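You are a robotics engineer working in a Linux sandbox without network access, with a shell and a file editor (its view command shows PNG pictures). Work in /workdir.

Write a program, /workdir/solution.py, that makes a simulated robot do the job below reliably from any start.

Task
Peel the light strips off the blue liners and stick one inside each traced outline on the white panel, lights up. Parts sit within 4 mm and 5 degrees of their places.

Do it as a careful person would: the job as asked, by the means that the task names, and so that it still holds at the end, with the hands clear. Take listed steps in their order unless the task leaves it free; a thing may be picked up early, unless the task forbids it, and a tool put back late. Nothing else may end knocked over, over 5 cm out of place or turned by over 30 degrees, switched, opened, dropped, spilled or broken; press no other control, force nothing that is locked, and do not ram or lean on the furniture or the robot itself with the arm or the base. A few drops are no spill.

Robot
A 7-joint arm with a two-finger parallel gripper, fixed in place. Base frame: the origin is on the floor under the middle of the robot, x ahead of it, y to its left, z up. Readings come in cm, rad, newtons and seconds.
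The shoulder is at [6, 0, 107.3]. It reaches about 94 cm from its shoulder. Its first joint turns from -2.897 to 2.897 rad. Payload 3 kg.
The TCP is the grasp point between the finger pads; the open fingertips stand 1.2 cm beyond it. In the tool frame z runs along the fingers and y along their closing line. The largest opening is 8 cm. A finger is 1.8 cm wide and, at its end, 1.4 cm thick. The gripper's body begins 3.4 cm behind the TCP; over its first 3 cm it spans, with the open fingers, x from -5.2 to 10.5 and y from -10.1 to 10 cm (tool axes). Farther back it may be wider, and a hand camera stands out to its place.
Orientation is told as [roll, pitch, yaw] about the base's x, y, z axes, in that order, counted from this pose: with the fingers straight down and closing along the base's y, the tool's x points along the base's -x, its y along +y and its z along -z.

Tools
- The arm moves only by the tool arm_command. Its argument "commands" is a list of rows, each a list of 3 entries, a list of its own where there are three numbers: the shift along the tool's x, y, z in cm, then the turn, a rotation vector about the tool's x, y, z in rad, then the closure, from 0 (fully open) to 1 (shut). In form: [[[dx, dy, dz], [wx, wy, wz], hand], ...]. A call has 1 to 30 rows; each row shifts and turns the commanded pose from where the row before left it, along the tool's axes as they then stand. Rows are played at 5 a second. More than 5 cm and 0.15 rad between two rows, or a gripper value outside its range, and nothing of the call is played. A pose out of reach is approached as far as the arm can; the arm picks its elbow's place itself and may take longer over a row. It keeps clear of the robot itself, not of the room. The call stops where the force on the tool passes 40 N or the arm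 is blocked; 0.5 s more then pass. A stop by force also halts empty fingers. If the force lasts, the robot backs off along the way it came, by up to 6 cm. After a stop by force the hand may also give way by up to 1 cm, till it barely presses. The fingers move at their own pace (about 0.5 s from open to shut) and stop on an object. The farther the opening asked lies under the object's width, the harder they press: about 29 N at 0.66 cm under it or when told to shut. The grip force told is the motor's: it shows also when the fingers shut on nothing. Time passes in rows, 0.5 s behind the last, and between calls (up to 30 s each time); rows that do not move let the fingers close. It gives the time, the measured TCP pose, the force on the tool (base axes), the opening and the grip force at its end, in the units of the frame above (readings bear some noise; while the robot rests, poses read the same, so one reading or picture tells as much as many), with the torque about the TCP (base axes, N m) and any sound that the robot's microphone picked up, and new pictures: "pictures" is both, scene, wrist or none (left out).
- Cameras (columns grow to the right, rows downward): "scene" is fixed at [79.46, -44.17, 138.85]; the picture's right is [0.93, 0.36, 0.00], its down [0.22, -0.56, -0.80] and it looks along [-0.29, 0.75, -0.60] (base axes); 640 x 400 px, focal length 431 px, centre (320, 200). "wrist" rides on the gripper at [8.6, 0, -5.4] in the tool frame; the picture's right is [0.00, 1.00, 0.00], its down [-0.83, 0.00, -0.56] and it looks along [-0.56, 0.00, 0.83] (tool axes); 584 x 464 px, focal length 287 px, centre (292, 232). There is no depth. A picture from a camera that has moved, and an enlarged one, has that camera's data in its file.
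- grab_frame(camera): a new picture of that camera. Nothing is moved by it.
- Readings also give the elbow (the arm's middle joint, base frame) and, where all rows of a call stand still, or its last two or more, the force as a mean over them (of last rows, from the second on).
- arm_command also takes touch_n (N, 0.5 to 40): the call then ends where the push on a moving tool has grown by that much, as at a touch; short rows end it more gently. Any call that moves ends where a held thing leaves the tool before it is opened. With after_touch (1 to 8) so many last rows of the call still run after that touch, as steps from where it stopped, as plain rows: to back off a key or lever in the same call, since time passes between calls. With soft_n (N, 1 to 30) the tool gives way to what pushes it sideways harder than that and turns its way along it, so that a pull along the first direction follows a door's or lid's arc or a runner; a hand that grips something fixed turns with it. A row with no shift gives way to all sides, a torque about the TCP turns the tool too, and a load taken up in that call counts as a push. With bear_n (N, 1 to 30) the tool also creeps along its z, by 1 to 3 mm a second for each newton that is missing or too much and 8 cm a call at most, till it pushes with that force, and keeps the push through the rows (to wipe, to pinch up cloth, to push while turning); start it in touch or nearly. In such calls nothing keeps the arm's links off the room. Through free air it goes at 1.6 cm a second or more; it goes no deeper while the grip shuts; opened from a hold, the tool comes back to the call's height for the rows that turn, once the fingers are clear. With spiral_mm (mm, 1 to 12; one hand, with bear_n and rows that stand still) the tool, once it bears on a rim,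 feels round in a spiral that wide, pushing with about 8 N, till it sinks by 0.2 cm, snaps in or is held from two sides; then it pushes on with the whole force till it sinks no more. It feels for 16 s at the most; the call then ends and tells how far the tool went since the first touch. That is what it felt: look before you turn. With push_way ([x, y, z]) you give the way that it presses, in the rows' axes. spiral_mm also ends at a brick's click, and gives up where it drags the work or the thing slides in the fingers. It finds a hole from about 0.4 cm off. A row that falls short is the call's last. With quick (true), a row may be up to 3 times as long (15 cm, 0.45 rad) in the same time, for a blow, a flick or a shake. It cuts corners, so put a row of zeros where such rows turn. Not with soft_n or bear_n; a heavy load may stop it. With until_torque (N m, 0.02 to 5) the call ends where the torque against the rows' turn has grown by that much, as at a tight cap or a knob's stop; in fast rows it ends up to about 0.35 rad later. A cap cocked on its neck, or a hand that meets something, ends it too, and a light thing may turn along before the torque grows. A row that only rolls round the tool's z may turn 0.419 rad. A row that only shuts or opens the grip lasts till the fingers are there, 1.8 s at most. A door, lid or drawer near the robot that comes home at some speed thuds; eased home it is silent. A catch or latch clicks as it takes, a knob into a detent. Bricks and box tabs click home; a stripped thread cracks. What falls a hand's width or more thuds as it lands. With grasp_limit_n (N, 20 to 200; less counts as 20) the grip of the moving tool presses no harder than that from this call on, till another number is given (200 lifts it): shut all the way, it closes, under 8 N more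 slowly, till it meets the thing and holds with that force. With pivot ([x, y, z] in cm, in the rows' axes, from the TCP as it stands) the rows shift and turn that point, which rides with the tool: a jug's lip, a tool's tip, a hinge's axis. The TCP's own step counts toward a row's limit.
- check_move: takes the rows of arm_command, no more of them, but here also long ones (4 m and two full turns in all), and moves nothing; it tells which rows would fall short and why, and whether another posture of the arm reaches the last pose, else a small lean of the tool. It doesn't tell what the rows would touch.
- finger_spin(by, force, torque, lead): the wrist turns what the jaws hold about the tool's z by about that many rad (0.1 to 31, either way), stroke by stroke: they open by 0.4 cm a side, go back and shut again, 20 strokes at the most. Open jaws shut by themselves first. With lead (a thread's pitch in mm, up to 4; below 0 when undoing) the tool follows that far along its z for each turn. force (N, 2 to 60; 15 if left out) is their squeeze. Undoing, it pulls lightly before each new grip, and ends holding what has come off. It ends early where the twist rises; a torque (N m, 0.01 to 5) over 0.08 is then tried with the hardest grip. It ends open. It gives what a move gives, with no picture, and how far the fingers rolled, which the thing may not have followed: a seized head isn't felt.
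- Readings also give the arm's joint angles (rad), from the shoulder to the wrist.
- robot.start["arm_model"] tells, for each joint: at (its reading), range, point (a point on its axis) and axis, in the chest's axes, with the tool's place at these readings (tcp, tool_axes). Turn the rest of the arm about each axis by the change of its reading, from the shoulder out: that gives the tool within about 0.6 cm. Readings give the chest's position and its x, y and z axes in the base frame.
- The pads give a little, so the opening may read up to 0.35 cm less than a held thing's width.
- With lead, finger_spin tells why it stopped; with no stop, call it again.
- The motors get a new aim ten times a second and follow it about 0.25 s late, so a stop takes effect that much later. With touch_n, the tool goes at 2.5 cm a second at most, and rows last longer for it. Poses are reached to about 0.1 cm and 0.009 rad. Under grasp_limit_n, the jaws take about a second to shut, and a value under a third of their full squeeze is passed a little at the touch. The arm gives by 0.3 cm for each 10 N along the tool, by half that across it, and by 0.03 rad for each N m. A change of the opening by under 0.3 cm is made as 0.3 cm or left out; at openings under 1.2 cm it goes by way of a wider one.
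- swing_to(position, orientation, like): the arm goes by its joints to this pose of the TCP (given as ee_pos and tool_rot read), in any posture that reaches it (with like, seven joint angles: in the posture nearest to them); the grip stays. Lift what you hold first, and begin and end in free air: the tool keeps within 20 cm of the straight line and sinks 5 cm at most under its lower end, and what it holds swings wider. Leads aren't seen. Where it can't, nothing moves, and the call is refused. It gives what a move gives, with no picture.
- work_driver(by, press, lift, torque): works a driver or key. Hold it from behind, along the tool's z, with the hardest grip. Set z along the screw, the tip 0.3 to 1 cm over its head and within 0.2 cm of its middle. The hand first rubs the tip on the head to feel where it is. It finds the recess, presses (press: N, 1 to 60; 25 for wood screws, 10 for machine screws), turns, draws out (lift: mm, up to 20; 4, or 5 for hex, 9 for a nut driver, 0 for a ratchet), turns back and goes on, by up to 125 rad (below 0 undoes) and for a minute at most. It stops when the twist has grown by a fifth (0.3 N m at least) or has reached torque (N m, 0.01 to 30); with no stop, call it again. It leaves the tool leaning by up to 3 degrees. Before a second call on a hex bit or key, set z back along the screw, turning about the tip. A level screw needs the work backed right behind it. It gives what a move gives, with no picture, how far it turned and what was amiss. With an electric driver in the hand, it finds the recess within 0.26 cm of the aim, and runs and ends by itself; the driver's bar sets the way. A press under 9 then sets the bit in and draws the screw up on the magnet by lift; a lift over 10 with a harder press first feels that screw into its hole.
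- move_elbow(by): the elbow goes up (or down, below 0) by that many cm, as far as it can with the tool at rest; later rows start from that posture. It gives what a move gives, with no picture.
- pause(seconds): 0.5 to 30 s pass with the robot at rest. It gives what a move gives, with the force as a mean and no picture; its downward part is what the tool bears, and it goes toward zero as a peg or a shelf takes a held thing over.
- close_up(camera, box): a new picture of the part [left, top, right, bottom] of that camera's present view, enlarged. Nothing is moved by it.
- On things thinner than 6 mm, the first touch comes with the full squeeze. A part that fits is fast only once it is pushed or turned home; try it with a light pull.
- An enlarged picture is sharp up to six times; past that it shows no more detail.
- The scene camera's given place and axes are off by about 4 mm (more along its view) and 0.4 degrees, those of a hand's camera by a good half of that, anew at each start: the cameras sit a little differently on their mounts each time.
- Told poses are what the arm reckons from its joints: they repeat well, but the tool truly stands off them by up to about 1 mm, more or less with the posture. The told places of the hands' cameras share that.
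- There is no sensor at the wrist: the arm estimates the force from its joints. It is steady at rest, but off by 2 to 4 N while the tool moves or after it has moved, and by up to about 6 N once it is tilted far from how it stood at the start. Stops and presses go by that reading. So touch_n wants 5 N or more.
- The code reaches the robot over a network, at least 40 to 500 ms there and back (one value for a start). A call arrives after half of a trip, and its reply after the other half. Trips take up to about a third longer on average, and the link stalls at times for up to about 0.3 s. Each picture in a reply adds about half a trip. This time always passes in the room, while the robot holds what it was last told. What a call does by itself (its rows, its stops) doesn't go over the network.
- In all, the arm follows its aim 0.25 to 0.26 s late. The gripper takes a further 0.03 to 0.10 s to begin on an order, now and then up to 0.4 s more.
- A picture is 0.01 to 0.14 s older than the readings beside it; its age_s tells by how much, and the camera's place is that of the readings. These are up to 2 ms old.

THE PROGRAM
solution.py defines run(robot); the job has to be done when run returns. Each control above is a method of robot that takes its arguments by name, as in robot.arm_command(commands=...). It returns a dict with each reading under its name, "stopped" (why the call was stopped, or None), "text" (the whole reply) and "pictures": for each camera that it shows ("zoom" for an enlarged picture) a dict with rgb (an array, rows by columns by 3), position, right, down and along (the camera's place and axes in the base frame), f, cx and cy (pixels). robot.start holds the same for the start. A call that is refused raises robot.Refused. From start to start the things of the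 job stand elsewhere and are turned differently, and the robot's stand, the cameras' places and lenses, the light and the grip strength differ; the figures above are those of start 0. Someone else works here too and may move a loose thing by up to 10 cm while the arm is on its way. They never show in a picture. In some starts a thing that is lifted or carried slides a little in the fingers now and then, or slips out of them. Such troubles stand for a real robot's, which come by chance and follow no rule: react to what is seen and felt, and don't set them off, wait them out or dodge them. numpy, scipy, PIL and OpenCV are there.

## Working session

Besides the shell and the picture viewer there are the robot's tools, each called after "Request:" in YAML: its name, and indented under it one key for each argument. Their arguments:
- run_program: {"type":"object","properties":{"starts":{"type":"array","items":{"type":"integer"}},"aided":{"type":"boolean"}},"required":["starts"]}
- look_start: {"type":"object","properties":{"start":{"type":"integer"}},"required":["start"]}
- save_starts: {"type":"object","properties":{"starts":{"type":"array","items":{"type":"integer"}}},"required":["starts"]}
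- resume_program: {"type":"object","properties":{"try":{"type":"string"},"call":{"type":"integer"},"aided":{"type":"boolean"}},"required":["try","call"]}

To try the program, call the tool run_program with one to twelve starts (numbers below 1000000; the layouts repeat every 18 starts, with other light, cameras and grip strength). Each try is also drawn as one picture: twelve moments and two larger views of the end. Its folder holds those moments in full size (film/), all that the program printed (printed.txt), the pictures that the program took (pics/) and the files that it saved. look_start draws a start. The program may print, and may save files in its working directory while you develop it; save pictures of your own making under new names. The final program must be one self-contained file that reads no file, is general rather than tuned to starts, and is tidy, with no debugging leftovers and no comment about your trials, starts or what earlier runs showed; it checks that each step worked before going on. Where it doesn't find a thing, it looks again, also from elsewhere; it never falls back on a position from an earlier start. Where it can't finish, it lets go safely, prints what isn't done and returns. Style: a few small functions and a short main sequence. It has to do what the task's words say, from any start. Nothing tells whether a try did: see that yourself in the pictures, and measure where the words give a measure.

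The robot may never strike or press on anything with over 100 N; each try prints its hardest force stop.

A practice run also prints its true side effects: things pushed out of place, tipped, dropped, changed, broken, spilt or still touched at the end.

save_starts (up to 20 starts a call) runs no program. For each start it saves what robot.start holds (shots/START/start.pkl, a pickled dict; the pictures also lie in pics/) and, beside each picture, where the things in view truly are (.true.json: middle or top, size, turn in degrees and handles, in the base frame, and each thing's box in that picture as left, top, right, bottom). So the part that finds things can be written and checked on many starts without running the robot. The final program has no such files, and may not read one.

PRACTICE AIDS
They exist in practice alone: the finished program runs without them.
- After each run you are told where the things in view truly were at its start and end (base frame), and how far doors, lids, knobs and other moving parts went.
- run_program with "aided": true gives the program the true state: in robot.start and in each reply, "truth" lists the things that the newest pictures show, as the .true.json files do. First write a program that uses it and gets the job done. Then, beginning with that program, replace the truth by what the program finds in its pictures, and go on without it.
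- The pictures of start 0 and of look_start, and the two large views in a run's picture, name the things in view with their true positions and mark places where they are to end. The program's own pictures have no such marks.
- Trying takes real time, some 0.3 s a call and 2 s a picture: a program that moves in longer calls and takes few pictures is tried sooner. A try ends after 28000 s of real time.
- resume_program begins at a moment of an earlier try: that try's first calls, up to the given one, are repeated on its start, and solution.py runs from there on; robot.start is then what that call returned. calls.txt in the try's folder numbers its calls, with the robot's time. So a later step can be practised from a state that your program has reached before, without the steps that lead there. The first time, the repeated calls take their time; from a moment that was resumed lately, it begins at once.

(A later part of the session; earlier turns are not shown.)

```bash
cd /workdir && cat dev/build.sh && bash dev/build.sh && wc -l solution.py dev/core.py && sed -n 1,420p dev/core.py
```

```text
#!/bin/bash
cd /workdir; cat dev/core.py dev/devtail.py > solution.py; python3 -m py_compile solution.py
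  1342 solution.py
  1272 dev/core.py
  2614 total
"""Take the light strips off their liners and stick one inside each outline on the white panel.

Strips are recognised by their rows of yellow LEDs, outlines by their dark lines.
Lengths are in cm, angles in rad, and places in the base frame unless said otherwise.
"""
from collections import Counter
from dataclasses import dataclass, field, replace
from itertools import product

import cv2
import numpy as np
from scipy.optimize import least_squares, minimize
from scipy.spatial import cKDTree
from scipy.spatial.transform import Rotation

# The parts.
UNDERLINE, LONG, SHORT = 17, 7, 3                   # a strip's kind is its number of LEDs
LENGTH = {UNDERLINE: 28.0, LONG: 11.0, SHORT: 5.0}
NAME = {UNDERLINE: "underline", LONG: "long", SHORT: "short"}
WIDTH, HEIGHT, LED_SIZE = 1.2, 1.0, 0.47
OUTLINE_MARGIN = 0.22                               # an outline runs this far outside its strip
LINER_THICKNESS = 0.3

# The robot.
UP = np.array([0.0, 0.0, 1.0])
FINGERS_DOWN = np.diag([-1.0, 1.0, -1.0])
CAMERA = np.array([8.6, 0.0, -5.4])                 # tool frame
HAND_CORNERS = np.array([[x, y, -3.4] for x in (-5.2, 10.5) for y in (-10.1, 10.1)])
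FINGER_TIP, FINGER_HALF_WIDTH, FINGER_THICKNESS = 1.2, 0.9, 1.4
FULL_OPENING = 8.0
TCP_TO_WRIST, WRIST_OFFSET = 20.7, 8.8
WRIST_REACH = (22.0, 70.5)                          # least and most distance of the wrist from the shoulder
TWIST_RANGE = (-1.85, 3.52)                         # the hand's yaw, counted from the arm's bearing
EASY_RADIUS = 55.0

# The way of working.
TIP_GAP = 0.3                                       # fingertips stay this far above a strip's underside
TOLERANCES = (0.18, 0.24, 0.3)                      # how far a strip's ends may be off at the first, second, later tries
CARRY_HEIGHT, TRAVEL_HEIGHT = 4.0, 5.0              # of the TCP above the panel
PUSH_STROKE = 4.5


class Setback(Exception):
    """A step did not work; the hand has to let go and look again."""


# ---------------------------------------------------------------- geometry

def heading(yaw):
    return np.array([np.cos(yaw), np.sin(yaw), 0.0])


def yaw_of(vector):
    return np.arctan2(vector[1], vector[0])


def wrap(angle):
    return (angle + np.pi) % (2 * np.pi) - np.pi


def turn(rotvec):
    return Rotation.from_rotvec(rotvec).as_matrix()


def turn_between(a, b):
    """The smallest rotation vector that takes the unit vector a to b."""
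    normal = np.cross(a, b)
    return normal * np.arctan2(np.linalg.norm(normal), a @ b) / max(np.linalg.norm(normal), 1e-9)


def tool_axes(yaw, pitch=0.0, roll=0.0):
    """Tool axes with the camera facing along yaw; a positive pitch makes it look more steeply down."""
    return Rotation.from_euler("xyz", [roll, pitch, yaw]).as_matrix() @ FINGERS_DOWN


def grid(centre, yaw, half_length, half_width, step):
    """A level, turned grid of points, as rows by columns by 3."""
    u, v = np.meshgrid(np.arange(-half_length, half_length, step), np.arange(-half_width, half_width, step))
    return centre + u[..., None] * heading(yaw) + v[..., None] * heading(yaw + np.pi / 2)


@dataclass(eq=False)
class Slab:
    """A flat rectangular thing, told by the middle of its top and its long axis."""
    centre: np.ndarray
    axis: np.ndarray
    length: float
    width: float

    @property
    def yaw(self):
        return yaw_of(self.axis)

    def at(self, along, across=0.0):
        return (self.centre + np.multiply.outer(along, self.axis)
                + np.multiply.outer(across, heading(self.yaw + np.pi / 2)))

    def local(self, points):
        offset = points - self.centre
        return offset @ heading(self.yaw), offset @ heading(self.yaw + np.pi / 2)

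    def distance(self, points):
        """Level distance of points from the footprint, negative inside."""
        along, across = self.local(points)
        a, b = np.abs(along) - self.length / 2, np.abs(across) - self.width / 2
        return np.hypot(np.maximum(a, 0), np.maximum(b, 0)) + np.minimum(np.maximum(a, b), 0)

    def rim(self):
        along = np.linspace(-0.5, 0.5, int(self.length * 8)) * self.length
        across = np.linspace(-0.5, 0.5, int(self.width * 8)) * self.width
        return np.concatenate([self.at(along, s * self.width / 2) for s in (-1, 1)]
                              + [self.at(s * self.length / 2, across) for s in (-1, 1)])


@dataclass(eq=False)
class Strip(Slab):
    """A light strip, or the place where one is to lie."""
    kind: int = LONG
    seen_from: float = np.inf     # the camera's distance when it was measured
    lit: bool = True              # its LEDs face up
    settled: bool = False         # a close look has shown it inside an outline

    @staticmethod
    def of(kind, centre, axis, **state):
        return Strip(np.array(centre), axis / np.linalg.norm(axis), LENGTH[kind], WIDTH, kind, **state)

    @property
    def ends(self):
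        return self.at(np.array([-0.5, 0.5]) * self.length)

    @property
    def slots(self):
        return np.arange(self.kind) - (self.kind - 1) / 2

    def leds(self, slots=None):
        return self.at((self.slots if slots is None else slots) * self.length / self.kind)

    def misfit(self, other):
        """How far its worse end is, on the level, from the other's; a short strip counts as longer, to bound its angle."""
        ends = np.array([-0.5, 0.5]) * max(self.length, 8.0)
        apart = self.at(ends) - other.at(ends * np.copysign(1, self.axis @ other.axis))
        return np.linalg.norm(apart[:, :2], axis=1).max()

    def overlaps(self, other):
        return np.median(self.distance(other.leds())) < 0.5

    def moved(self, axes, shift):
        return replace(self, centre=axes @ self.centre + shift, axis=axes @ self.axis)


# ---------------------------------------------------------------- pictures

def project(pic, points):
    offset = points - pic["position"]
    scale = pic["f"] / np.maximum(offset @ pic["along"], 1e-3)
    return np.stack([pic["cx"] - 0.5 + scale * (offset @ pic["right"]),
                     pic["cy"] - 0.5 + scale * (offset @ pic["down"])], -1)


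def on_level(pic, pixels, z):
    """Where the rays through these pixels meet the level z."""
    rays = (pic["along"] + (pixels[:, :1] + 0.5 - pic["cx"]) / pic["f"] * pic["right"]
            + (pixels[:, 1:] + 0.5 - pic["cy"]) / pic["f"] * pic["down"])
    return pic["position"] + rays * (z - pic["position"][2]) / np.minimum(rays[:, 2:], -0.05)


def in_view(pic, points, margin=2):
    """Which points lie within the picture, by a margin in pixels, and are not hidden by the fingers."""
    u, v = np.moveaxis(project(pic, points), -1, 0)
    rows, columns = pic["rgb"].shape[:2]
    inside = (u > margin) & (u < columns - 1 - margin) & (v > margin) & (v < rows - 1 - margin)
    if "opening" not in pic:
        return inside
    return inside & ((v < pic["cy"] + 0.255 * pic["f"]) | (np.abs(u - pic["cx"]) < 0.046 * pic["f"] * pic["opening"]))


def sample(pic, image, points):
    """The image's values at a grid of points, NaN where they are not in view."""
    pixels = project(pic, points).astype(np.float32)
    values = cv2.remap(image.astype(np.float32), pixels[..., 0], pixels[..., 1], cv2.INTER_LINEAR)
    return np.where(in_view(pic, points), values, np.nan)


def remounted(pic, mount):
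    """The hand camera's picture with its place corrected by a shift and a turn in the tool frame."""
    tool = pic["tool"]
    axes = {name: turn(tool @ mount[3:]) @ pic[name] for name in ("right", "down", "along")}
    return dict(pic, position=pic["position"] + tool @ mount[:3], **axes)


def blue_mask(pic):
    hue, saturation, value = cv2.split(cv2.cvtColor(cv2.GaussianBlur(pic["rgb"], (0, 0), 1), cv2.COLOR_RGB2HSV))
    return (hue > 96) & (hue < 111) & (saturation > 105) & (value > 50)


def ink(pic):
    """How much darker each pixel is than its surroundings, for thin lines only."""
    grey = cv2.GaussianBlur(pic["rgb"].mean(2).astype(np.float32), (0, 0), 0.6)
    paper = cv2.morphologyEx(grey, cv2.MORPH_CLOSE, np.ones((7, 7)))
    return (paper - grey) / (paper + 20)


def find_leds(pic):
    """Pixel centres and areas of the small yellow patches."""
    red, green, blue = cv2.split(np.log(cv2.GaussianBlur(pic["rgb"].astype(np.float32), (0, 0), 0.8) + 12))
    white = (np.abs(red - blue) < 0.3) & (np.abs(green - red) < 0.15) & (blue >= np.percentile(blue, 60))
    yellow = np.minimum(red, green) - blue
    yellow -= np.median(yellow[white]) if white.any() else 0
    yellow[(red - green > 0.28) | (green - red > 0.12) | (red < np.log(50))] = 0
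    found = []
    for level in 0.06 * 1.2 ** np.arange(14):       # each patch is cut out at about half of its own peak
        _, labels, boxes, _ = cv2.connectedComponentsWithStats((yellow > level).astype(np.uint8))
        for label in np.flatnonzero((boxes[:, 4] >= 2) & (boxes[:, 2:4].max(1) < 50)):
            x, y, w, h, _ = boxes[label]
            box = np.s_[y - 1:y + h + 1, x - 1:x + w + 1]
            if min(x, y) > 0 and y + h < yellow.shape[0] and x + w < yellow.shape[1]:
                peak = yellow[box][labels[box] == label].max()
                if 0.45 <= level / peak < 0.54:
                    weight = np.clip(yellow[box] / peak - 0.35, 0, 0.3) / 0.3
                    rows, columns = np.mgrid[box]
                    found.append([np.average(columns, weights=weight), np.average(rows, weights=weight), weight.sum()])
    found = np.array(found).reshape(-1, 3)
    return found[:, :2], found[:, 2]


def due_areas(pic, points, facing=UP):
    """How many pixels LEDs at these points should cover."""
    rays = points - pic["position"]
    depth = np.maximum(rays @ pic["along"], 0.1)
    return (LED_SIZE * pic["f"] / depth) ** 2 * np.abs(rays @ facing) / depth


# ---------------------------------------------------------------- finding the strips

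def led_rows(pic, z):
    """Whole rows of LEDs near the level z, each as (rough strip, its slots that were seen, the LEDs' numbers)."""
    if len(pic["leds"]) < SHORT:
        return []
    points = on_level(pic, pic["leds"], z)
    tree, free = cKDTree(points), np.linalg.norm(points - pic["position"], axis=1) < 60
    apart = np.linalg.norm(points[:, None] - points, axis=2)
    rows = []
    for kind, length in LENGTH.items():
        span = length * (kind - 1) / kind
        for i, j in zip(*np.nonzero(np.triu(np.abs(apart / span - 1) < 0.15))):
            step = (points[j] - points[i]) / (kind - 1)
            miss, nearest = tree.query(points[i] + np.arange(-1, kind + 1)[:, None] * step)
            aside = np.abs((points[nearest] - points[i]) @ heading(yaw_of(step) + np.pi / 2))
            hit = (miss < max(0.3, 0.025 * length)) & (aside < 0.25) & free[nearest]
            whole = hit[1] and hit[-2] and not hit[0] and not hit[-1] and hit.sum() >= 0.8 * kind
            if whole and in_view(pic, np.array([points[i] - 1.2 * step, points[j] + 1.2 * step])).all():
                free[nearest[hit]] = False
                middle = (points[i] + points[j]) / 2
                strip = Strip.of(kind, middle, step, seen_from=np.linalg.norm(middle - pic["position"]))
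                rows.append((strip, strip.slots[hit[1:-1]], nearest[hit]))
    return rows


def nudged(strip, change):
    """The strip shifted by change[:3], with its axis bent sideways and upward by change[3:]."""
    axis = strip.axis + change[3] * heading(strip.yaw + np.pi / 2) + change[4] * UP
    return replace(strip, centre=strip.centre + change[:3], axis=axis / np.linalg.norm(axis))


def fit_strip(pic, guess, slots, pixels):
    """The pose near the guess whose LEDs fall on these pixels."""
    def residuals(change):
        seen = (project(pic, nudged(guess, change).leds(slots)) - pixels) / 0.3
        return np.concatenate([seen.ravel(), change[2:] / [0.4, 1.0, 0.04]])
    return nudged(guess, least_squares(residuals, np.zeros(5), method="lm").x)


def led_level(pics, rough):
    """The level of the strips' tops, told by how large their rows of LEDs look."""
    levels = []
    for pic, z in product(pics, rough + np.arange(-4, 5, 2)):
        for strip, slots, numbers in led_rows(pic, z):
            if strip.kind != SHORT:
                first, last = on_level(pic, pic["leds"][numbers[[0, -1]]], z)
                scale = np.ptp(slots) * strip.length / strip.kind / np.linalg.norm(last - first)
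                levels.append(pic["position"][2] + scale * (z - pic["position"][2]))
    if not levels:
        raise Setback("no strips were seen")
    return np.median(levels)


def follow_strips(pics, z):
    """The strips that two or more views show, each as (rough strip, [(view, slots, pixels), ...])."""
    tracks = []
    for view, pic in enumerate(pics):
        for strip, slots, numbers in led_rows(pic, z):
            near = [t for t in tracks if t[0].kind == strip.kind and t[0].misfit(strip) < 1.4]
            track = min(near, key=lambda t: t[0].misfit(strip), default=(strip, []))
            track[1].append((view, slots * np.sign(track[0].axis @ strip.axis), pic["leds"][numbers]))
            if not near:
                tracks.append(track)
    return [t for t in tracks if len(t[1]) > 1]


def calibrate(pics, rough):
    """The hand camera's mounting error that makes the views agree, and the strips that two or more of them show."""
    tracks = follow_strips(pics, led_level(pics, rough))
    if len(tracks) < 3:
        raise Setback("too few strips were seen from several sides")

    def strips(x):
        return [nudged(t[0], change) for t, change in zip(tracks, x[6:].reshape(-1, 5))]

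    def residuals(x):
        views = [remounted(pic, x[:6]) for pic in pics]
        seen = [(project(views[view], strip.leds(slots)) - pixels).ravel() / 0.3
                for strip, track in zip(strips(x), tracks) for view, slots, pixels in track[1]]
        return np.concatenate(seen + [x[:3] / 0.2, x[3:6] / 0.004])
    x = np.zeros(6 + 5 * len(tracks))
    for loss in ("soft_l1", "cauchy"):
        x = least_squares(residuals, x, loss=loss, x_scale="jac", max_nfev=40).x
    if np.median(np.abs(residuals(x))) > 1.5 or np.abs(x[:3]).max() > 1.2 or np.abs(x[3:6]).max() > 0.03:
        raise Setback("the views of the strips do not agree")
    return x[:6], strips(x)


def find_held(pic, guess, tcp):
    """The strip in the fingers, which may have slid or swung a little between the pads; None if it is not there."""
    x, y, z = pic["tool"].T

    def slipped(change):
        axes = turn(change[2] * y + change[4] * z)
        return guess.moved(axes, tcp - axes @ tcp + change[0] * x + change[1] * z + change[3] * y)

    def likeness(points):
        """How well each LED in the picture matches each of these points, in place and size."""
        size = LED_SIZE * pic["f"] / np.maximum((points - pic["position"]) @ pic["along"], 0.1)
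        miss = np.linalg.norm(project(pic, points)[..., None, :] - pixels, axis=-1) / size[..., None]
        return np.exp(-(miss / 0.3) ** 2 - (np.log(areas / (0.8 * due_areas(pic, points)[..., None] + 1)) / 0.8) ** 2)

    near = guess.distance(on_level(pic, pic["leds"], guess.centre[2])) < 1.5
    pixels, areas = pic["leds"][near], pic["led_areas"][near]
    if len(pixels) < 2:
        return None
    slides = np.array(list(product(np.arange(-0.8, 0.81, 0.05), np.arange(-0.3, 0.61, 0.05))))
    options = []
    for swing in np.arange(-0.25, 0.251, 0.01):
        score = likeness(slipped([0, 0, swing, 0, 0]).leds() + (slides @ [x, z])[:, None]).max(1).sum(1)
        score -= 0.5 * np.linalg.norm(slides, axis=1) + 3 * abs(swing)
        options.append((score.max(), *slides[score.argmax()], swing, 0, 0))
    change = np.array(max(options)[1:])
    match = likeness(slipped(change).leds())
    used = match.max(1) > 0.25
    if used.sum() < 2:
        return None

    def residuals(change):
        seen = (project(pic, slipped(change).leds()[used]) - pixels[match.argmax(1)[used]]) / 0.5
        return np.concatenate([seen.ravel(), change / [0.15, 0.08, 0.015, 0.1, 0.008]])
    return slipped(least_squares(residuals, change, loss="soft_l1", x_scale="jac").x)


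# ---------------------------------------------------------------- finding the panel and its outlines

def find_blue(pics):
    """The middle of the blue that two pictures agree on, at the height where they agree best."""
    masks = [blue_mask(pic) for pic in pics]
    best = (0.2, None)
    for z in np.arange(40, 100, 0.5):
        points = grid(z * UP, 0, 110, 110, 1.0)
        votes = np.array([sample(pic, mask, points) for pic, mask in zip(pics, masks)])
        both = np.nan_to_num(votes.min(0))
        score = both.sum() / (np.nansum(votes.max(0)) + 100)
        if score > best[0]:
            blue = np.nan_to_num(np.fmin.reduce(votes)) > 0.5
            _, labels = cv2.connectedComponents(cv2.dilate(blue.astype(np.uint8), np.ones((5, 5))))
            best = (score, points[blue & (labels == np.bincount(labels.ravel(), both.ravel()).argmax())].mean(0))
    return best[1]


def find_panel(pic, blue):
    """The large white rectangle next to the blue, with its axis in the direction of reading."""
    step, inset = 0.25, 4.0
    points = grid(blue, 0, 60, 60, step)
    red = sample(pic, pic["rgb"][..., 0], points)
    level = cv2.threshold(red[np.isfinite(red)].astype(np.uint8), 0, 255, cv2.THRESH_OTSU)[0]
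    white = cv2.morphologyEx((red > level).astype(np.uint8), cv2.MORPH_CLOSE, np.ones((3, 3)))
    count, labels = cv2.connectedComponents((cv2.distanceTransform(white, cv2.DIST_L2, 5) * step > inset).astype(np.uint8))
    for core in sorted((points[labels == k] for k in range(1, count)), key=lambda c: np.linalg.norm(c.mean(0) - blue)):
        (x, y), sides, angle = cv2.minAreaRect(core[:, :2].astype(np.float32))
        if len(core) * step ** 2 > max(200, 0.93 * np.prod(sides)):
            axis = heading(np.radians(angle + (0 if sides[0] > sides[1] else 90)))
            centre = np.array([x, y, blue[2]])
            axis *= np.sign(np.cross(axis, centre - blue)[2])
            panel = Slab(centre, axis, max(sides) + 2 * inset, min(sides) + 2 * inset)
            if in_view(pic, replace(panel, length=panel.length + 2, width=panel.width + 2).rim()).all():
                return panel
    return None


def find_liner(pics, panel, z):
    """The long blue liner in front of the panel; it takes several views, since it glares."""
    points = grid(np.append(panel.centre[:2], z), panel.yaw, panel.length / 2, 40, 0.25)
    votes = np.array([sample(pic, blue_mask(pic), points) for pic in pics])
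    blue = np.nansum(votes, 0) > 0.4 * np.isfinite(votes).sum(0)
    band = blue.mean(1) > 0.3
    if not band.any():
        raise Setback("the liner was not seen")
    points = points[band][:, blue[band].any(0)]
    along, across = panel.local(points)
    return Slab((points[0, 0] + points[-1, -1]) / 2, panel.axis, np.ptp(along), np.ptp(across))


def ink_maps(pics, panel, z, step):
    points = grid(np.append(panel.centre[:2], z), panel.yaw, panel.length / 2 - 0.8, panel.width / 2 - 0.8, step)
    return points, np.array([sample(pic, pic["ink"], points) for pic in pics])


def panel_height(pics, panel):
    """The level at which the lines on the panel coincide in all views."""
    def agreement(z):
        maps = np.nan_to_num(ink_maps(pics, panel, z, 0.1)[1])
        return (maps.sum(0) ** 2 - (maps ** 2).sum(0)).sum()
    rough = max(panel.centre[2] + np.arange(-1.5, 1.5, 0.1), key=agreement)
    return max(rough + np.arange(-0.08, 0.09, 0.02), key=agreement)
```

```bash
cd /workdir && sed -n 420,860p dev/core.py
```

```text
    return max(rough + np.arange(-0.08, 0.09, 0.02), key=agreement)


def line_map(pics, panel):
    """A function that tells, from 0 to 1, how clearly a line is drawn at points of the panel."""
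    step = 0.05
    points, maps = ink_maps(pics, panel, panel.centre[2], step)
    lines = np.nansum(maps, 0) / np.maximum(np.isfinite(maps).sum(0), 1)
    lines = cv2.GaussianBlur(np.minimum(lines / (np.percentile(lines, 97) + 1e-6), 1).astype(np.float32), (0, 0), 1.4)
    corner = replace(panel, centre=points[0, 0])
    return lambda p: cv2.remap(lines, *(c.astype(np.float32) / step for c in corner.local(p)), cv2.INTER_LINEAR)


def frame_score(frame, inside, k, w):
    """For each pixel, the weakest part of a rectangle around it, 2 k by 2 w large, less what shows inside it."""
    sides, ends = cv2.blur(frame, (k | 1, 1)), cv2.blur(frame, (1, 2 * w - 3))
    parts = [np.roll(sides, (i, j), (0, 1)) for i in (-w, w) for j in (-k // 2, k // 2)]
    parts += [np.roll(ends, j, 1) for j in (-k, k)]
    return np.min(parts, 0) - cv2.blur(inside, (2 * k - 7, 5))


def outline_candidates(lines, panel, angle):
    """Scored places, turned by this angle on the panel, where all four sides of an outline are drawn."""
    step, cos, sin = 0.1, abs(np.cos(angle)), abs(np.sin(angle))
    points = grid(panel.centre, panel.yaw + angle, (panel.length * cos + panel.width * sin) / 2,
                  (panel.length * sin + panel.width * cos) / 2, step)
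    image = lines(points)
    for kind, length in LENGTH.items():
        score = frame_score(image, image, *(round((side / 2 + OUTLINE_MARGIN) / step) for side in (length, WIDTH)))
        peaks = (score > 0.2) & (score == cv2.dilate(score, np.ones((9, 9))))
        for value, point in zip(score[peaks], points[peaks]):
            yield value, Strip.of(kind, point, heading(panel.yaw + angle))


def find_outlines(pics, panel):
    """The places of the strips' tops, in the order of the instruction card: letter by letter, then the underline."""
    lines = line_map(pics, panel)
    candidates = [c for angle in np.radians(np.arange(180)) for c in outline_candidates(lines, panel, angle)]
    places = []
    for _, place in sorted(candidates, key=lambda c: -c[0]):
        if all(other.distance(place.rim()).min() > 0 for other in places):
            def shifted(x):
                return nudged(place, np.array([x[0], x[1], 0, x[2] / place.length, 0]))

            def faintness(x):
                outline = replace(shifted(x), length=place.length + 2 * OUTLINE_MARGIN, width=WIDTH + 2 * OUTLINE_MARGIN)
                return -lines(outline.rim()[None]).mean()
            simplex = np.vstack([np.zeros(3), 0.07 * np.eye(3)])
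            best = minimize(faintness, simplex[0], method="Nelder-Mead", options={"initial_simplex": simplex, "xatol": 0.003})
            places.append(shifted(best.x).moved(np.eye(3), HEIGHT * UP))

    def order(place):
        # Short bars are held by their ends, so they go before the stem that they meet, the farthest first.
        along, across = panel.local(place.centre)
        return place.kind == UNDERLINE, along - (place.length + 0.1 * across if place.kind == SHORT else 0)
    return sorted(places, key=order)


# ---------------------------------------------------------------- finding a strip that has tumbled over

def without_outlines(pic, places):
    """The picture's colours with the traced lines rubbed out."""
    mask = np.zeros(pic["rgb"].shape[:2], np.uint8)
    for place in places:
        rim = replace(place, length=place.length + 2 * OUTLINE_MARGIN, width=WIDTH + 2 * OUTLINE_MARGIN).rim() - HEIGHT * UP
        columns, rows = project(pic, rim[in_view(pic, rim)]).round().astype(int).T
        mask[rows, columns] = 1
    rubbed = cv2.morphologyEx(pic["rgb"], cv2.MORPH_CLOSE, np.ones((7, 7)))
    return np.where(cv2.dilate(mask, np.ones((9, 9)))[..., None] > 0, rubbed, pic["rgb"])


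def bars(pic, rgb, kind, z):
    """Scored pale rectangles of a strip's size at the level z, looked for beside each straight edge."""
    colours = np.log(cv2.GaussianBlur(rgb.astype(np.float32), (0, 0), 0.9) + 20)
    edges = np.minimum(cv2.morphologyEx(colours, cv2.MORPH_GRADIENT, np.ones((3, 3))).max(2) / 0.15, 1)
    flaws = np.maximum(edges / 2, (np.ptp(colours, axis=2) > 0.3) | (colours.max(2) < np.log(90)))
    segments = cv2.createLineSegmentDetector().detect(np.ascontiguousarray(rgb[..., 0]))[0]
    step, length = 0.11, LENGTH[kind]
    for a, b in on_level(pic, segments.reshape(-1, 2), z).reshape(-1, 2, 3):
        if 0.3 * length < np.linalg.norm(b - a) < 1.2 * length:
            points = grid((a + b) / 2, yaw_of(b - a), length, 1.6, step)
            frame, inside = np.nan_to_num(sample(pic, edges, points)), np.nan_to_num(sample(pic, flaws, points), nan=1.0)
            frame[[0, -1]] = frame[:, [0, -1]] = 0
            k = round(length / 2 / step)
            score = frame_score(frame, inside, k, 5)[5:-5, k:-k]
            yield score.max(), Strip.of(kind, points[5:-5, k:-k].reshape(-1, 3)[score.argmax()], b - a, lit=False)


def find_unlit(pic, bench, kind, fits, least):
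    """The best match that fits for a strip of this kind that shows its back or a side; None if none scores the least."""
    rgb, best = without_outlines(pic, bench.places), (least, None)
    for z in (bench.liner.centre[2] + HEIGHT, bench.panel.centre[2] + HEIGHT):
        leds = on_level(pic, pic["leds"], z)
        for score, bar in bars(pic, rgb, kind, z):
            if score > best[0] and np.sum(bar.distance(leds) < -0.2) < 2:
                bar.centre = on_level(pic, project(pic, bar.centre[None]), bench.floor(bar.centre) + HEIGHT)[0]
                if fits(bar) and bench.may_lie_at(bar.centre) and not any(s.overlaps(bar) for s in bench.strips):
                    best = (score, bar)
    return best[1]


# ---------------------------------------------------------------- the arm

class Arm:
    def __init__(self, robot):
        self.robot = robot
        self.shoulder = np.add(robot.start["chest position"], robot.start["arm_model"]["point"][1])
        self.mount = np.zeros(6)
        self.closure = 0.0
        self.read(robot.start)

    def read(self, reply):
        self.position = np.array(reply["ee_pos"], float)
        self.axes = Rotation.from_euler("xyz", reply["tool_rot"]).as_matrix() @ FINGERS_DOWN
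        self.opening, self.joints = reply["opening"], reply["joint angles"]
        return reply

    @property
    def holding(self):
        return self.closure == 1.0 and self.opening > 0.5

    def bearing(self, point):
        return yaw_of(point - self.shoulder)

    def lean_and_yaw(self, position, axes):
        """The tool's lean as a rotation vector, and its yaw within the range of the last joint."""
        lean = turn_between(-UP, axes[:, 2])
        middle = self.bearing(position) + np.pi / 4
        return lean, middle + wrap(yaw_of(-turn(-lean) @ axes[:, 0]) - middle)

    def twist(self, position, axes):
        return self.lean_and_yaw(position, axes)[1] - self.bearing(position)

    def reaches(self, position, axes):
        outward = position - self.shoulder
        sideways = outward - (outward @ axes[:, 2]) * axes[:, 2]
        wrist = outward - TCP_TO_WRIST * axes[:, 2] - WRIST_OFFSET * sideways / np.linalg.norm(sideways)
        return WRIST_REACH[0] < np.linalg.norm(wrist) < WRIST_REACH[1] and TWIST_RANGE[0] < self.twist(position, axes) < TWIST_RANGE[1]

    def eased(self, position, by):
        """The position shifted, on the level, toward the middle of the arm's range."""
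        radius = np.linalg.norm((position - self.shoulder)[:2])
        return position + np.clip(EASY_RADIUS - radius, -by, by) * heading(self.bearing(position))

    def within_reach(self, position, axes):
        return next((p for p in (self.eased(position, by) for by in range(40)) if self.reaches(p, axes)), position)

    def path(self, position, axes, step):
        """Poses along the straight line to a pose, easing in and out; a loaded hand's lean turns with it, so the load stays level."""
        (lean0, yaw0), (lean1, yaw1) = self.lean_and_yaw(self.position, self.axes), self.lean_and_yaw(position, axes)
        swing = (yaw1 - yaw0) * UP * self.holding
        lean1 = turn(-swing) @ lean1
        count = 1 + int(1.25 * max(np.linalg.norm(position - self.position) / step,
                                   (abs(yaw1 - yaw0) + np.linalg.norm(lean1 - lean0)) / 0.14))
        shares = np.arange(1, count + 1) / count
        shares -= 0.24 * np.sin(2 * np.pi * shares) / (2 * np.pi)
        return [(self.position + t * (position - self.position),
                 turn(turn(t * swing) @ (lean0 + t * (lean1 - lean0))) @ tool_axes(yaw0 + t * (yaw1 - yaw0))) for t in shares]

    def play(self, poses, **options):
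        """Goes through these poses, one a row, and tells why it was stopped, if it was."""
        rows = [[(a0.T @ (p1 - p0)).tolist(), Rotation.from_matrix(a0.T @ a1).as_rotvec().tolist(), self.closure]
                for (p0, a0), (p1, a1) in zip([(self.position, self.axes)] + poses, poses)]
        for first in range(0, len(rows), 30):
            stopped = self.read(self.robot.arm_command(commands=rows[first:first + 30], **options))["stopped"]
            if stopped:
                return stopped
        return None

    def shift_through(self, shifts):
        return self.play([(self.position + shift, self.axes) for shift in shifts])

    def move(self, position, axes=None, step=4.8):
        axes = self.axes if axes is None else axes
        for _ in range(3):
            stopped = self.play(self.path(position, axes, step))
            if stopped:
                raise Setback(stopped)
            if np.linalg.norm(self.position - position) < 0.3:
                return
        raise Setback("the arm did not reach its aim")

    def rise_to(self, z):
        if self.position[2] < z - 0.3:
            self.move(np.append(self.position[:2], z), step=3.0)

    def back_off(self, z):
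        """Lifts the tool to the level z and toward an easier posture, as far as that goes."""
        self.shift_through([1.5 * UP, 3.0 * UP])
        aim = self.eased(self.position, 10.0)
        self.play(self.path(np.append(aim[:2], max(z, aim[2])), self.axes, 3.0))

    def straighten(self, z):
        """Swings the elbow back, with the tool at the level z, if it has wandered sideways."""
        if abs(self.joints[2]) > 1.0:
            self.back_off(z)
            bearing = self.bearing(self.position)
            self.read(self.robot.swing_to(position=self.position.tolist(), orientation=[0.0, 0.0, float(bearing)],
                                          like=[float(bearing), 0.0, 0.0, 2.2, 0.0, 0.9, 0.0]))

    def feel_to(self, position):
        """Goes gently toward a position and tells whether the tool touched something; a true touch comes twice."""
        for _ in range(4):
            before = self.position
            if not self.play(self.path(position, self.axes, 0.25), touch_n=6):
                return False
            if np.linalg.norm(self.position - before) < 0.15:
                break
        return True

    def feel_down_to(self, z):
        return self.feel_to(np.append(self.position[:2], z))

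    def press(self):
        """Presses down with about 10 N for a second, through the arm's own give."""
        self.shift_through(np.outer([0.15, 0.3, 0.3, 0.3, 0.3, 0.3, 0.3, 0.15, 0.0], -UP))

    def open_to(self, opening):
        closure = float(np.clip(1 - opening / FULL_OPENING, 0, 1))
        if closure != self.closure:
            self.closure = closure
            self.shift_through([np.zeros(3)])

    def picture(self):
        self.read(self.robot.pause(seconds=0.5))
        pic = dict(self.robot.grab_frame(camera="wrist")["pictures"]["wrist"], tool=self.axes, opening=self.opening)
        pic["leds"], pic["led_areas"] = find_leds(pic)
        return remounted(pic, self.mount)

    def view_from(self, camera, yaw, pitch):
        """A picture from this place of the camera, or from as near to it as the arm reaches."""
        axes = tool_axes(yaw, pitch)
        position = self.within_reach(camera - axes @ CAMERA, axes)
        self.rise_to(min(position[2], self.position[2] + 8))
        self.move(position, axes)
        return self.picture()


# ---------------------------------------------------------------- what lies where

@dataclass
class Bench:
    """What is known of the panel, the long liner before it, the places for the strips and the strips."""
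    panel: Slab
    liner: Slab
    places: list
    strips: list = field(default_factory=list)
    tries: Counter = field(default_factory=Counter)        # strips put down, by place
    visits: Counter = field(default_factory=Counter)       # steps spent, by place
    led_sizes: list = field(default_factory=list)          # how large LEDs have looked, as shares of their due
    failed_grips: list = field(default_factory=list)
    followed_up: list = field(default_factory=list)        # what searches have taken for unlit strips
    given_up: int = 0                                      # strips that the last search did not find

    def floor(self, point):
        """The level of the panel, the liner or the table under a point."""
        if self.panel.distance(point) < 0:
            return self.panel.centre[2]
        return self.liner.centre[2] - LINER_THICKNESS * (self.liner.distance(point) > 0)

    def into_card(self, points):
        """How deep points reach into the room kept free for the instruction card, which leans back behind the panel."""
        along, across = self.panel.local(points)
        depth = across - self.panel.width / 2 - 0.5 - 0.45 * (points[:, 2] - self.panel.centre[2])
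        return max(np.minimum(depth, 0.7 * self.panel.length - np.abs(along)).max(), 0.0)

    def may_lie_at(self, point):
        """Whether a point is on the part of the table where strips can be, and no grip has failed there time and again."""
        return -38 < self.panel.local(point)[1] < self.panel.width / 2 + 5 and self.failures_at(point, 2.0) < 6

    def failures_at(self, point, radius):
        return sum(np.linalg.norm((point - p)[:2]) < radius for p in self.failed_grips)

    def lit_strips(self, pic):
        """The strips whose LEDs a picture shows, facing up."""
        for rough, slots, numbers in led_rows(pic, self.panel.centre[2] + HEIGHT / 2):
            top = self.floor(rough.centre) + HEIGHT
            centre = on_level(pic, project(pic, rough.centre[None]), top)[0]
            strip = fit_strip(pic, replace(rough, centre=centre), slots, pic["leds"][numbers])
            self.led_sizes.append(np.median(pic["led_areas"][numbers] / due_areas(pic, strip.leds(slots))))
            # LEDs that face sideways look smaller than the others from above, and they are lower than a strip's top.
            large_enough = 0.56 * min(np.median(self.led_sizes), 0.8) < self.led_sizes[-1] < 2.2
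            clear_view = self.panel.distance(strip.ends).max() < 0 and strip.seen_from < 20
            high_enough = strip.centre[2] > top - (0.22 if clear_view else 0.8)
            steep_enough = pic["position"][2] - top > 0.5 * strip.seen_from
            if self.may_lie_at(centre) and large_enough and high_enough and steep_enough:
                yield strip

    def update(self, pic):
        """Takes in and gives the strips that a picture shows; of those it misses, settled ones are doubted, others forgotten."""
        seen = list(self.lit_strips(pic))
        for strip in [s for s in self.strips if s.lit and not still_there(s, pic)]:
            if not strip.settled:
                self.strips.remove(strip)
            strip.settled = False
        for strip in seen:
            known = [s for s in self.strips if s.overlaps(strip) and s not in seen]
            if not any(outweighs(s, strip) for s in known):
                self.strips = [s for s in self.strips if s not in known] + [strip]
        return seen

    def worth_a_look(self, bar):
        """Whether a pale bar may be a strip: it is no edge of the panel or the card, and no earlier false lead."""
        on_rim = np.abs(self.panel.distance(bar.at(np.array([-0.5, 0.0, 0.5]) * bar.length))).max() < 1.0
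        behind = self.panel.local(bar.centre)[1] > self.panel.width / 2
        return not on_rim and not behind and sum(s.overlaps(bar) for s in self.followed_up) < 2

    def missing(self):
        """The kinds of the strips that are not accounted for, the longest first."""
        return sorted((Counter(p.kind for p in self.places) - Counter(s.kind for s in self.strips)).elements(), reverse=True)

    def home(self, strip):
        return next((p for p in self.places if p.kind == strip.kind and p.misfit(strip) < 1.5), None)

    def open_places(self):
        """The places still to be filled, in their order; one that has taken many steps waits for the others."""
        filled = [self.home(s) for s in self.strips if s.settled]
        return sorted((p for p in self.places if p not in filled), key=lambda p: self.visits[p] // 10)

    def loose(self, kind):
        return [s for s in self.strips if s.kind == kind and not s.settled]

    def in_the_way(self, place):
        """The strips that have to be dealt with before this place can be filled."""
        return [s for s in self.strips if place.distance(s.rim()).min() < 2.2 and (place.kind == SHORT or not s.settled)]

    def raised(self, strip):
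        """Whether a strip on the panel rests on something else."""
        return strip.ends[:, 2].max() > self.panel.centre[2] + HEIGHT + 0.5

    def approve(self, strip):
        """Marks a strip that was seen from close by as settled, if it lies well inside an outline."""
        place = self.home(strip)
        if place and strip.lit and not self.raised(strip):
            strip.settled = strip.misfit(place) < TOLERANCES[np.clip(self.tries[place] - 1, 0, 2)]
        return strip.settled

    def rims(self, without):
        return np.concatenate([thing.rim() for thing in self.strips + [self.panel] if thing is not without])

    def obstacles(self, spot, strip):
        """Points on the rims of what stands up around a spot where this strip lies or is to lie."""
        points = self.rims(strip)
        return points[(spot.distance(points) < 6) & (points[:, 2] > spot.ends[:, 2].min() - HEIGHT + TIP_GAP)]

    def roomiest(self, strip, spots):
        others = self.rims(strip)
        return max(spots, key=lambda s: min(s.distance(others).min(), 4.0) - 0.05 * abs(np.hypot(*s.centre[:2]) - EASY_RADIUS))

    def free_spot(self, strip):
        """A roomy place on the liner, for putting a strip aside."""
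        axes = [self.liner.axis, np.cross(UP, self.liner.axis)]
        spots = [Strip.of(strip.kind, self.liner.at(u) + HEIGHT * UP, axis) for axis in axes for u in range(-24, 25)]
        return self.roomiest(strip, [s for s in spots if self.liner.distance(s.ends).max() < 0])

    def rolling_spot(self, strip):
        """A roomy place on the table along the liner's front edge, for rolling a strip over that edge."""
        most = (self.liner.length - strip.length) / 2 - 3
        points = self.liner.at(np.arange(-most, most), -self.liner.width / 2 - WIDTH / 2 - 0.4) + HEIGHT * UP
        return self.roomiest(strip, [Strip.of(strip.kind, point, self.liner.axis) for point in points])


def still_there(strip, pic):
    """False if the picture plainly shows that the strip's LEDs are not where they were."""
    leds = strip.leds()
    rays = leds - pic["position"]
    leds = leds[in_view(pic, leds, 15) & (due_areas(pic, leds) > 15) & (-rays[:, 2] > np.linalg.norm(rays[:, :2], axis=1))]
    if len(leds) < 2 or not len(pic["leds"]):
        return len(leds) < 2
    misses = cKDTree(pic["leds"]).query(project(pic, leds))[0] * ((leds - pic["position"]) @ pic["along"]) / pic["f"]
    return np.median(misses) < (0.45 if strip.settled else 0.9)


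def outweighs(known, seen):
    """Whether what is known of a strip is better than a new sight of it."""
    if known.kind != seen.kind:
        return known.kind > seen.kind and known.lit
    closer = known.settled or known.seen_from < 0.8 * seen.seen_from
    return closer and known.misfit(seen) < max(0.2, 0.012 * seen.seen_from)


# ---------------------------------------------------------------- planning a grip

@dataclass
class Hold:
    """A way to hold a strip: by its ends, or by its sides at an offset from its middle."""
    by_ends: bool
    offset: float
    sense: int          # 1 or -1, the hand's way round
    pitch: float
    roll: float = 0.0


@dataclass
class Grip:
    """The tool pose for a hold on a strip; the jaws span `width` and have `room` to either side of each finger."""
    strip: Strip
    hold: Hold
    position: np.ndarray
    axes: np.ndarray
    width: float
    room: float
    cost: float = np.inf

    @property
    def opening(self):
        return self.width + 2 * np.clip(self.room, 0.2, 0.6)


@dataclass
class Plan:
    grip: Grip
    release: Grip
    cost: float


def grip_at(arm, bench, strip, obstacles, hold):
    """The grip for this hold; its cost tells how awkward it is, and is infinite if the arm cannot take it."""
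    yaw = yaw_of(hold.sense * strip.axis) + hold.by_ends * np.pi / 2
    width = strip.length if hold.by_ends else WIDTH
    point = strip.at(hold.offset)
    along, across = Slab(point, heading(yaw), 0, 0).local(obstacles)
    beside = np.abs(along) - FINGER_HALF_WIDTH
    gap = np.abs(across) - width / 2 - FINGER_THICKNESS
    room = np.min(np.maximum(gap / 2, np.where(beside > 0, beside - 0.1, -np.inf)), initial=0.6)
    grip = Grip(strip, hold, point, tool_axes(yaw, hold.pitch, hold.roll), width, room)
    dip = FINGER_HALF_WIDTH * abs(np.sin(hold.pitch)) + (grip.opening / 2 + FINGER_THICKNESS) * abs(np.sin(hold.roll))
    tips = max(point[2] - HEIGHT + max(TIP_GAP, 0.15 + dip), bench.liner.centre[2] + 0.25)
    grip.position = np.append(point[:2], tips) - FINGER_TIP * grip.axes[:, 2]
    hand = grip.position + HAND_CORNERS @ grip.axes.T
    headroom = hand[:, 2].min() - bench.panel.centre[2]
    if arm.reaches(grip.position, grip.axes) and headroom > 0.3:
        grip.cost = (0.3 * abs(arm.twist(grip.position, grip.axes)) + 3 * bench.into_card(hand)
                     + 2 * max(HEIGHT + 0.5 - headroom, 0) + 4 * (0.6 - room) + 40 * max(0.25 - room, 0))
    return grip


def release_at(arm, bench, strip, goal, obstacles, hold):
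    """The easier of the two ways round to put a strip that is held like this down at the goal."""
    grips = [grip_at(arm, bench, replace(goal, axis=sign * goal.axis), obstacles, replace(hold, roll=0.0)) for sign in (1, -1)]
    for grip in grips:
```

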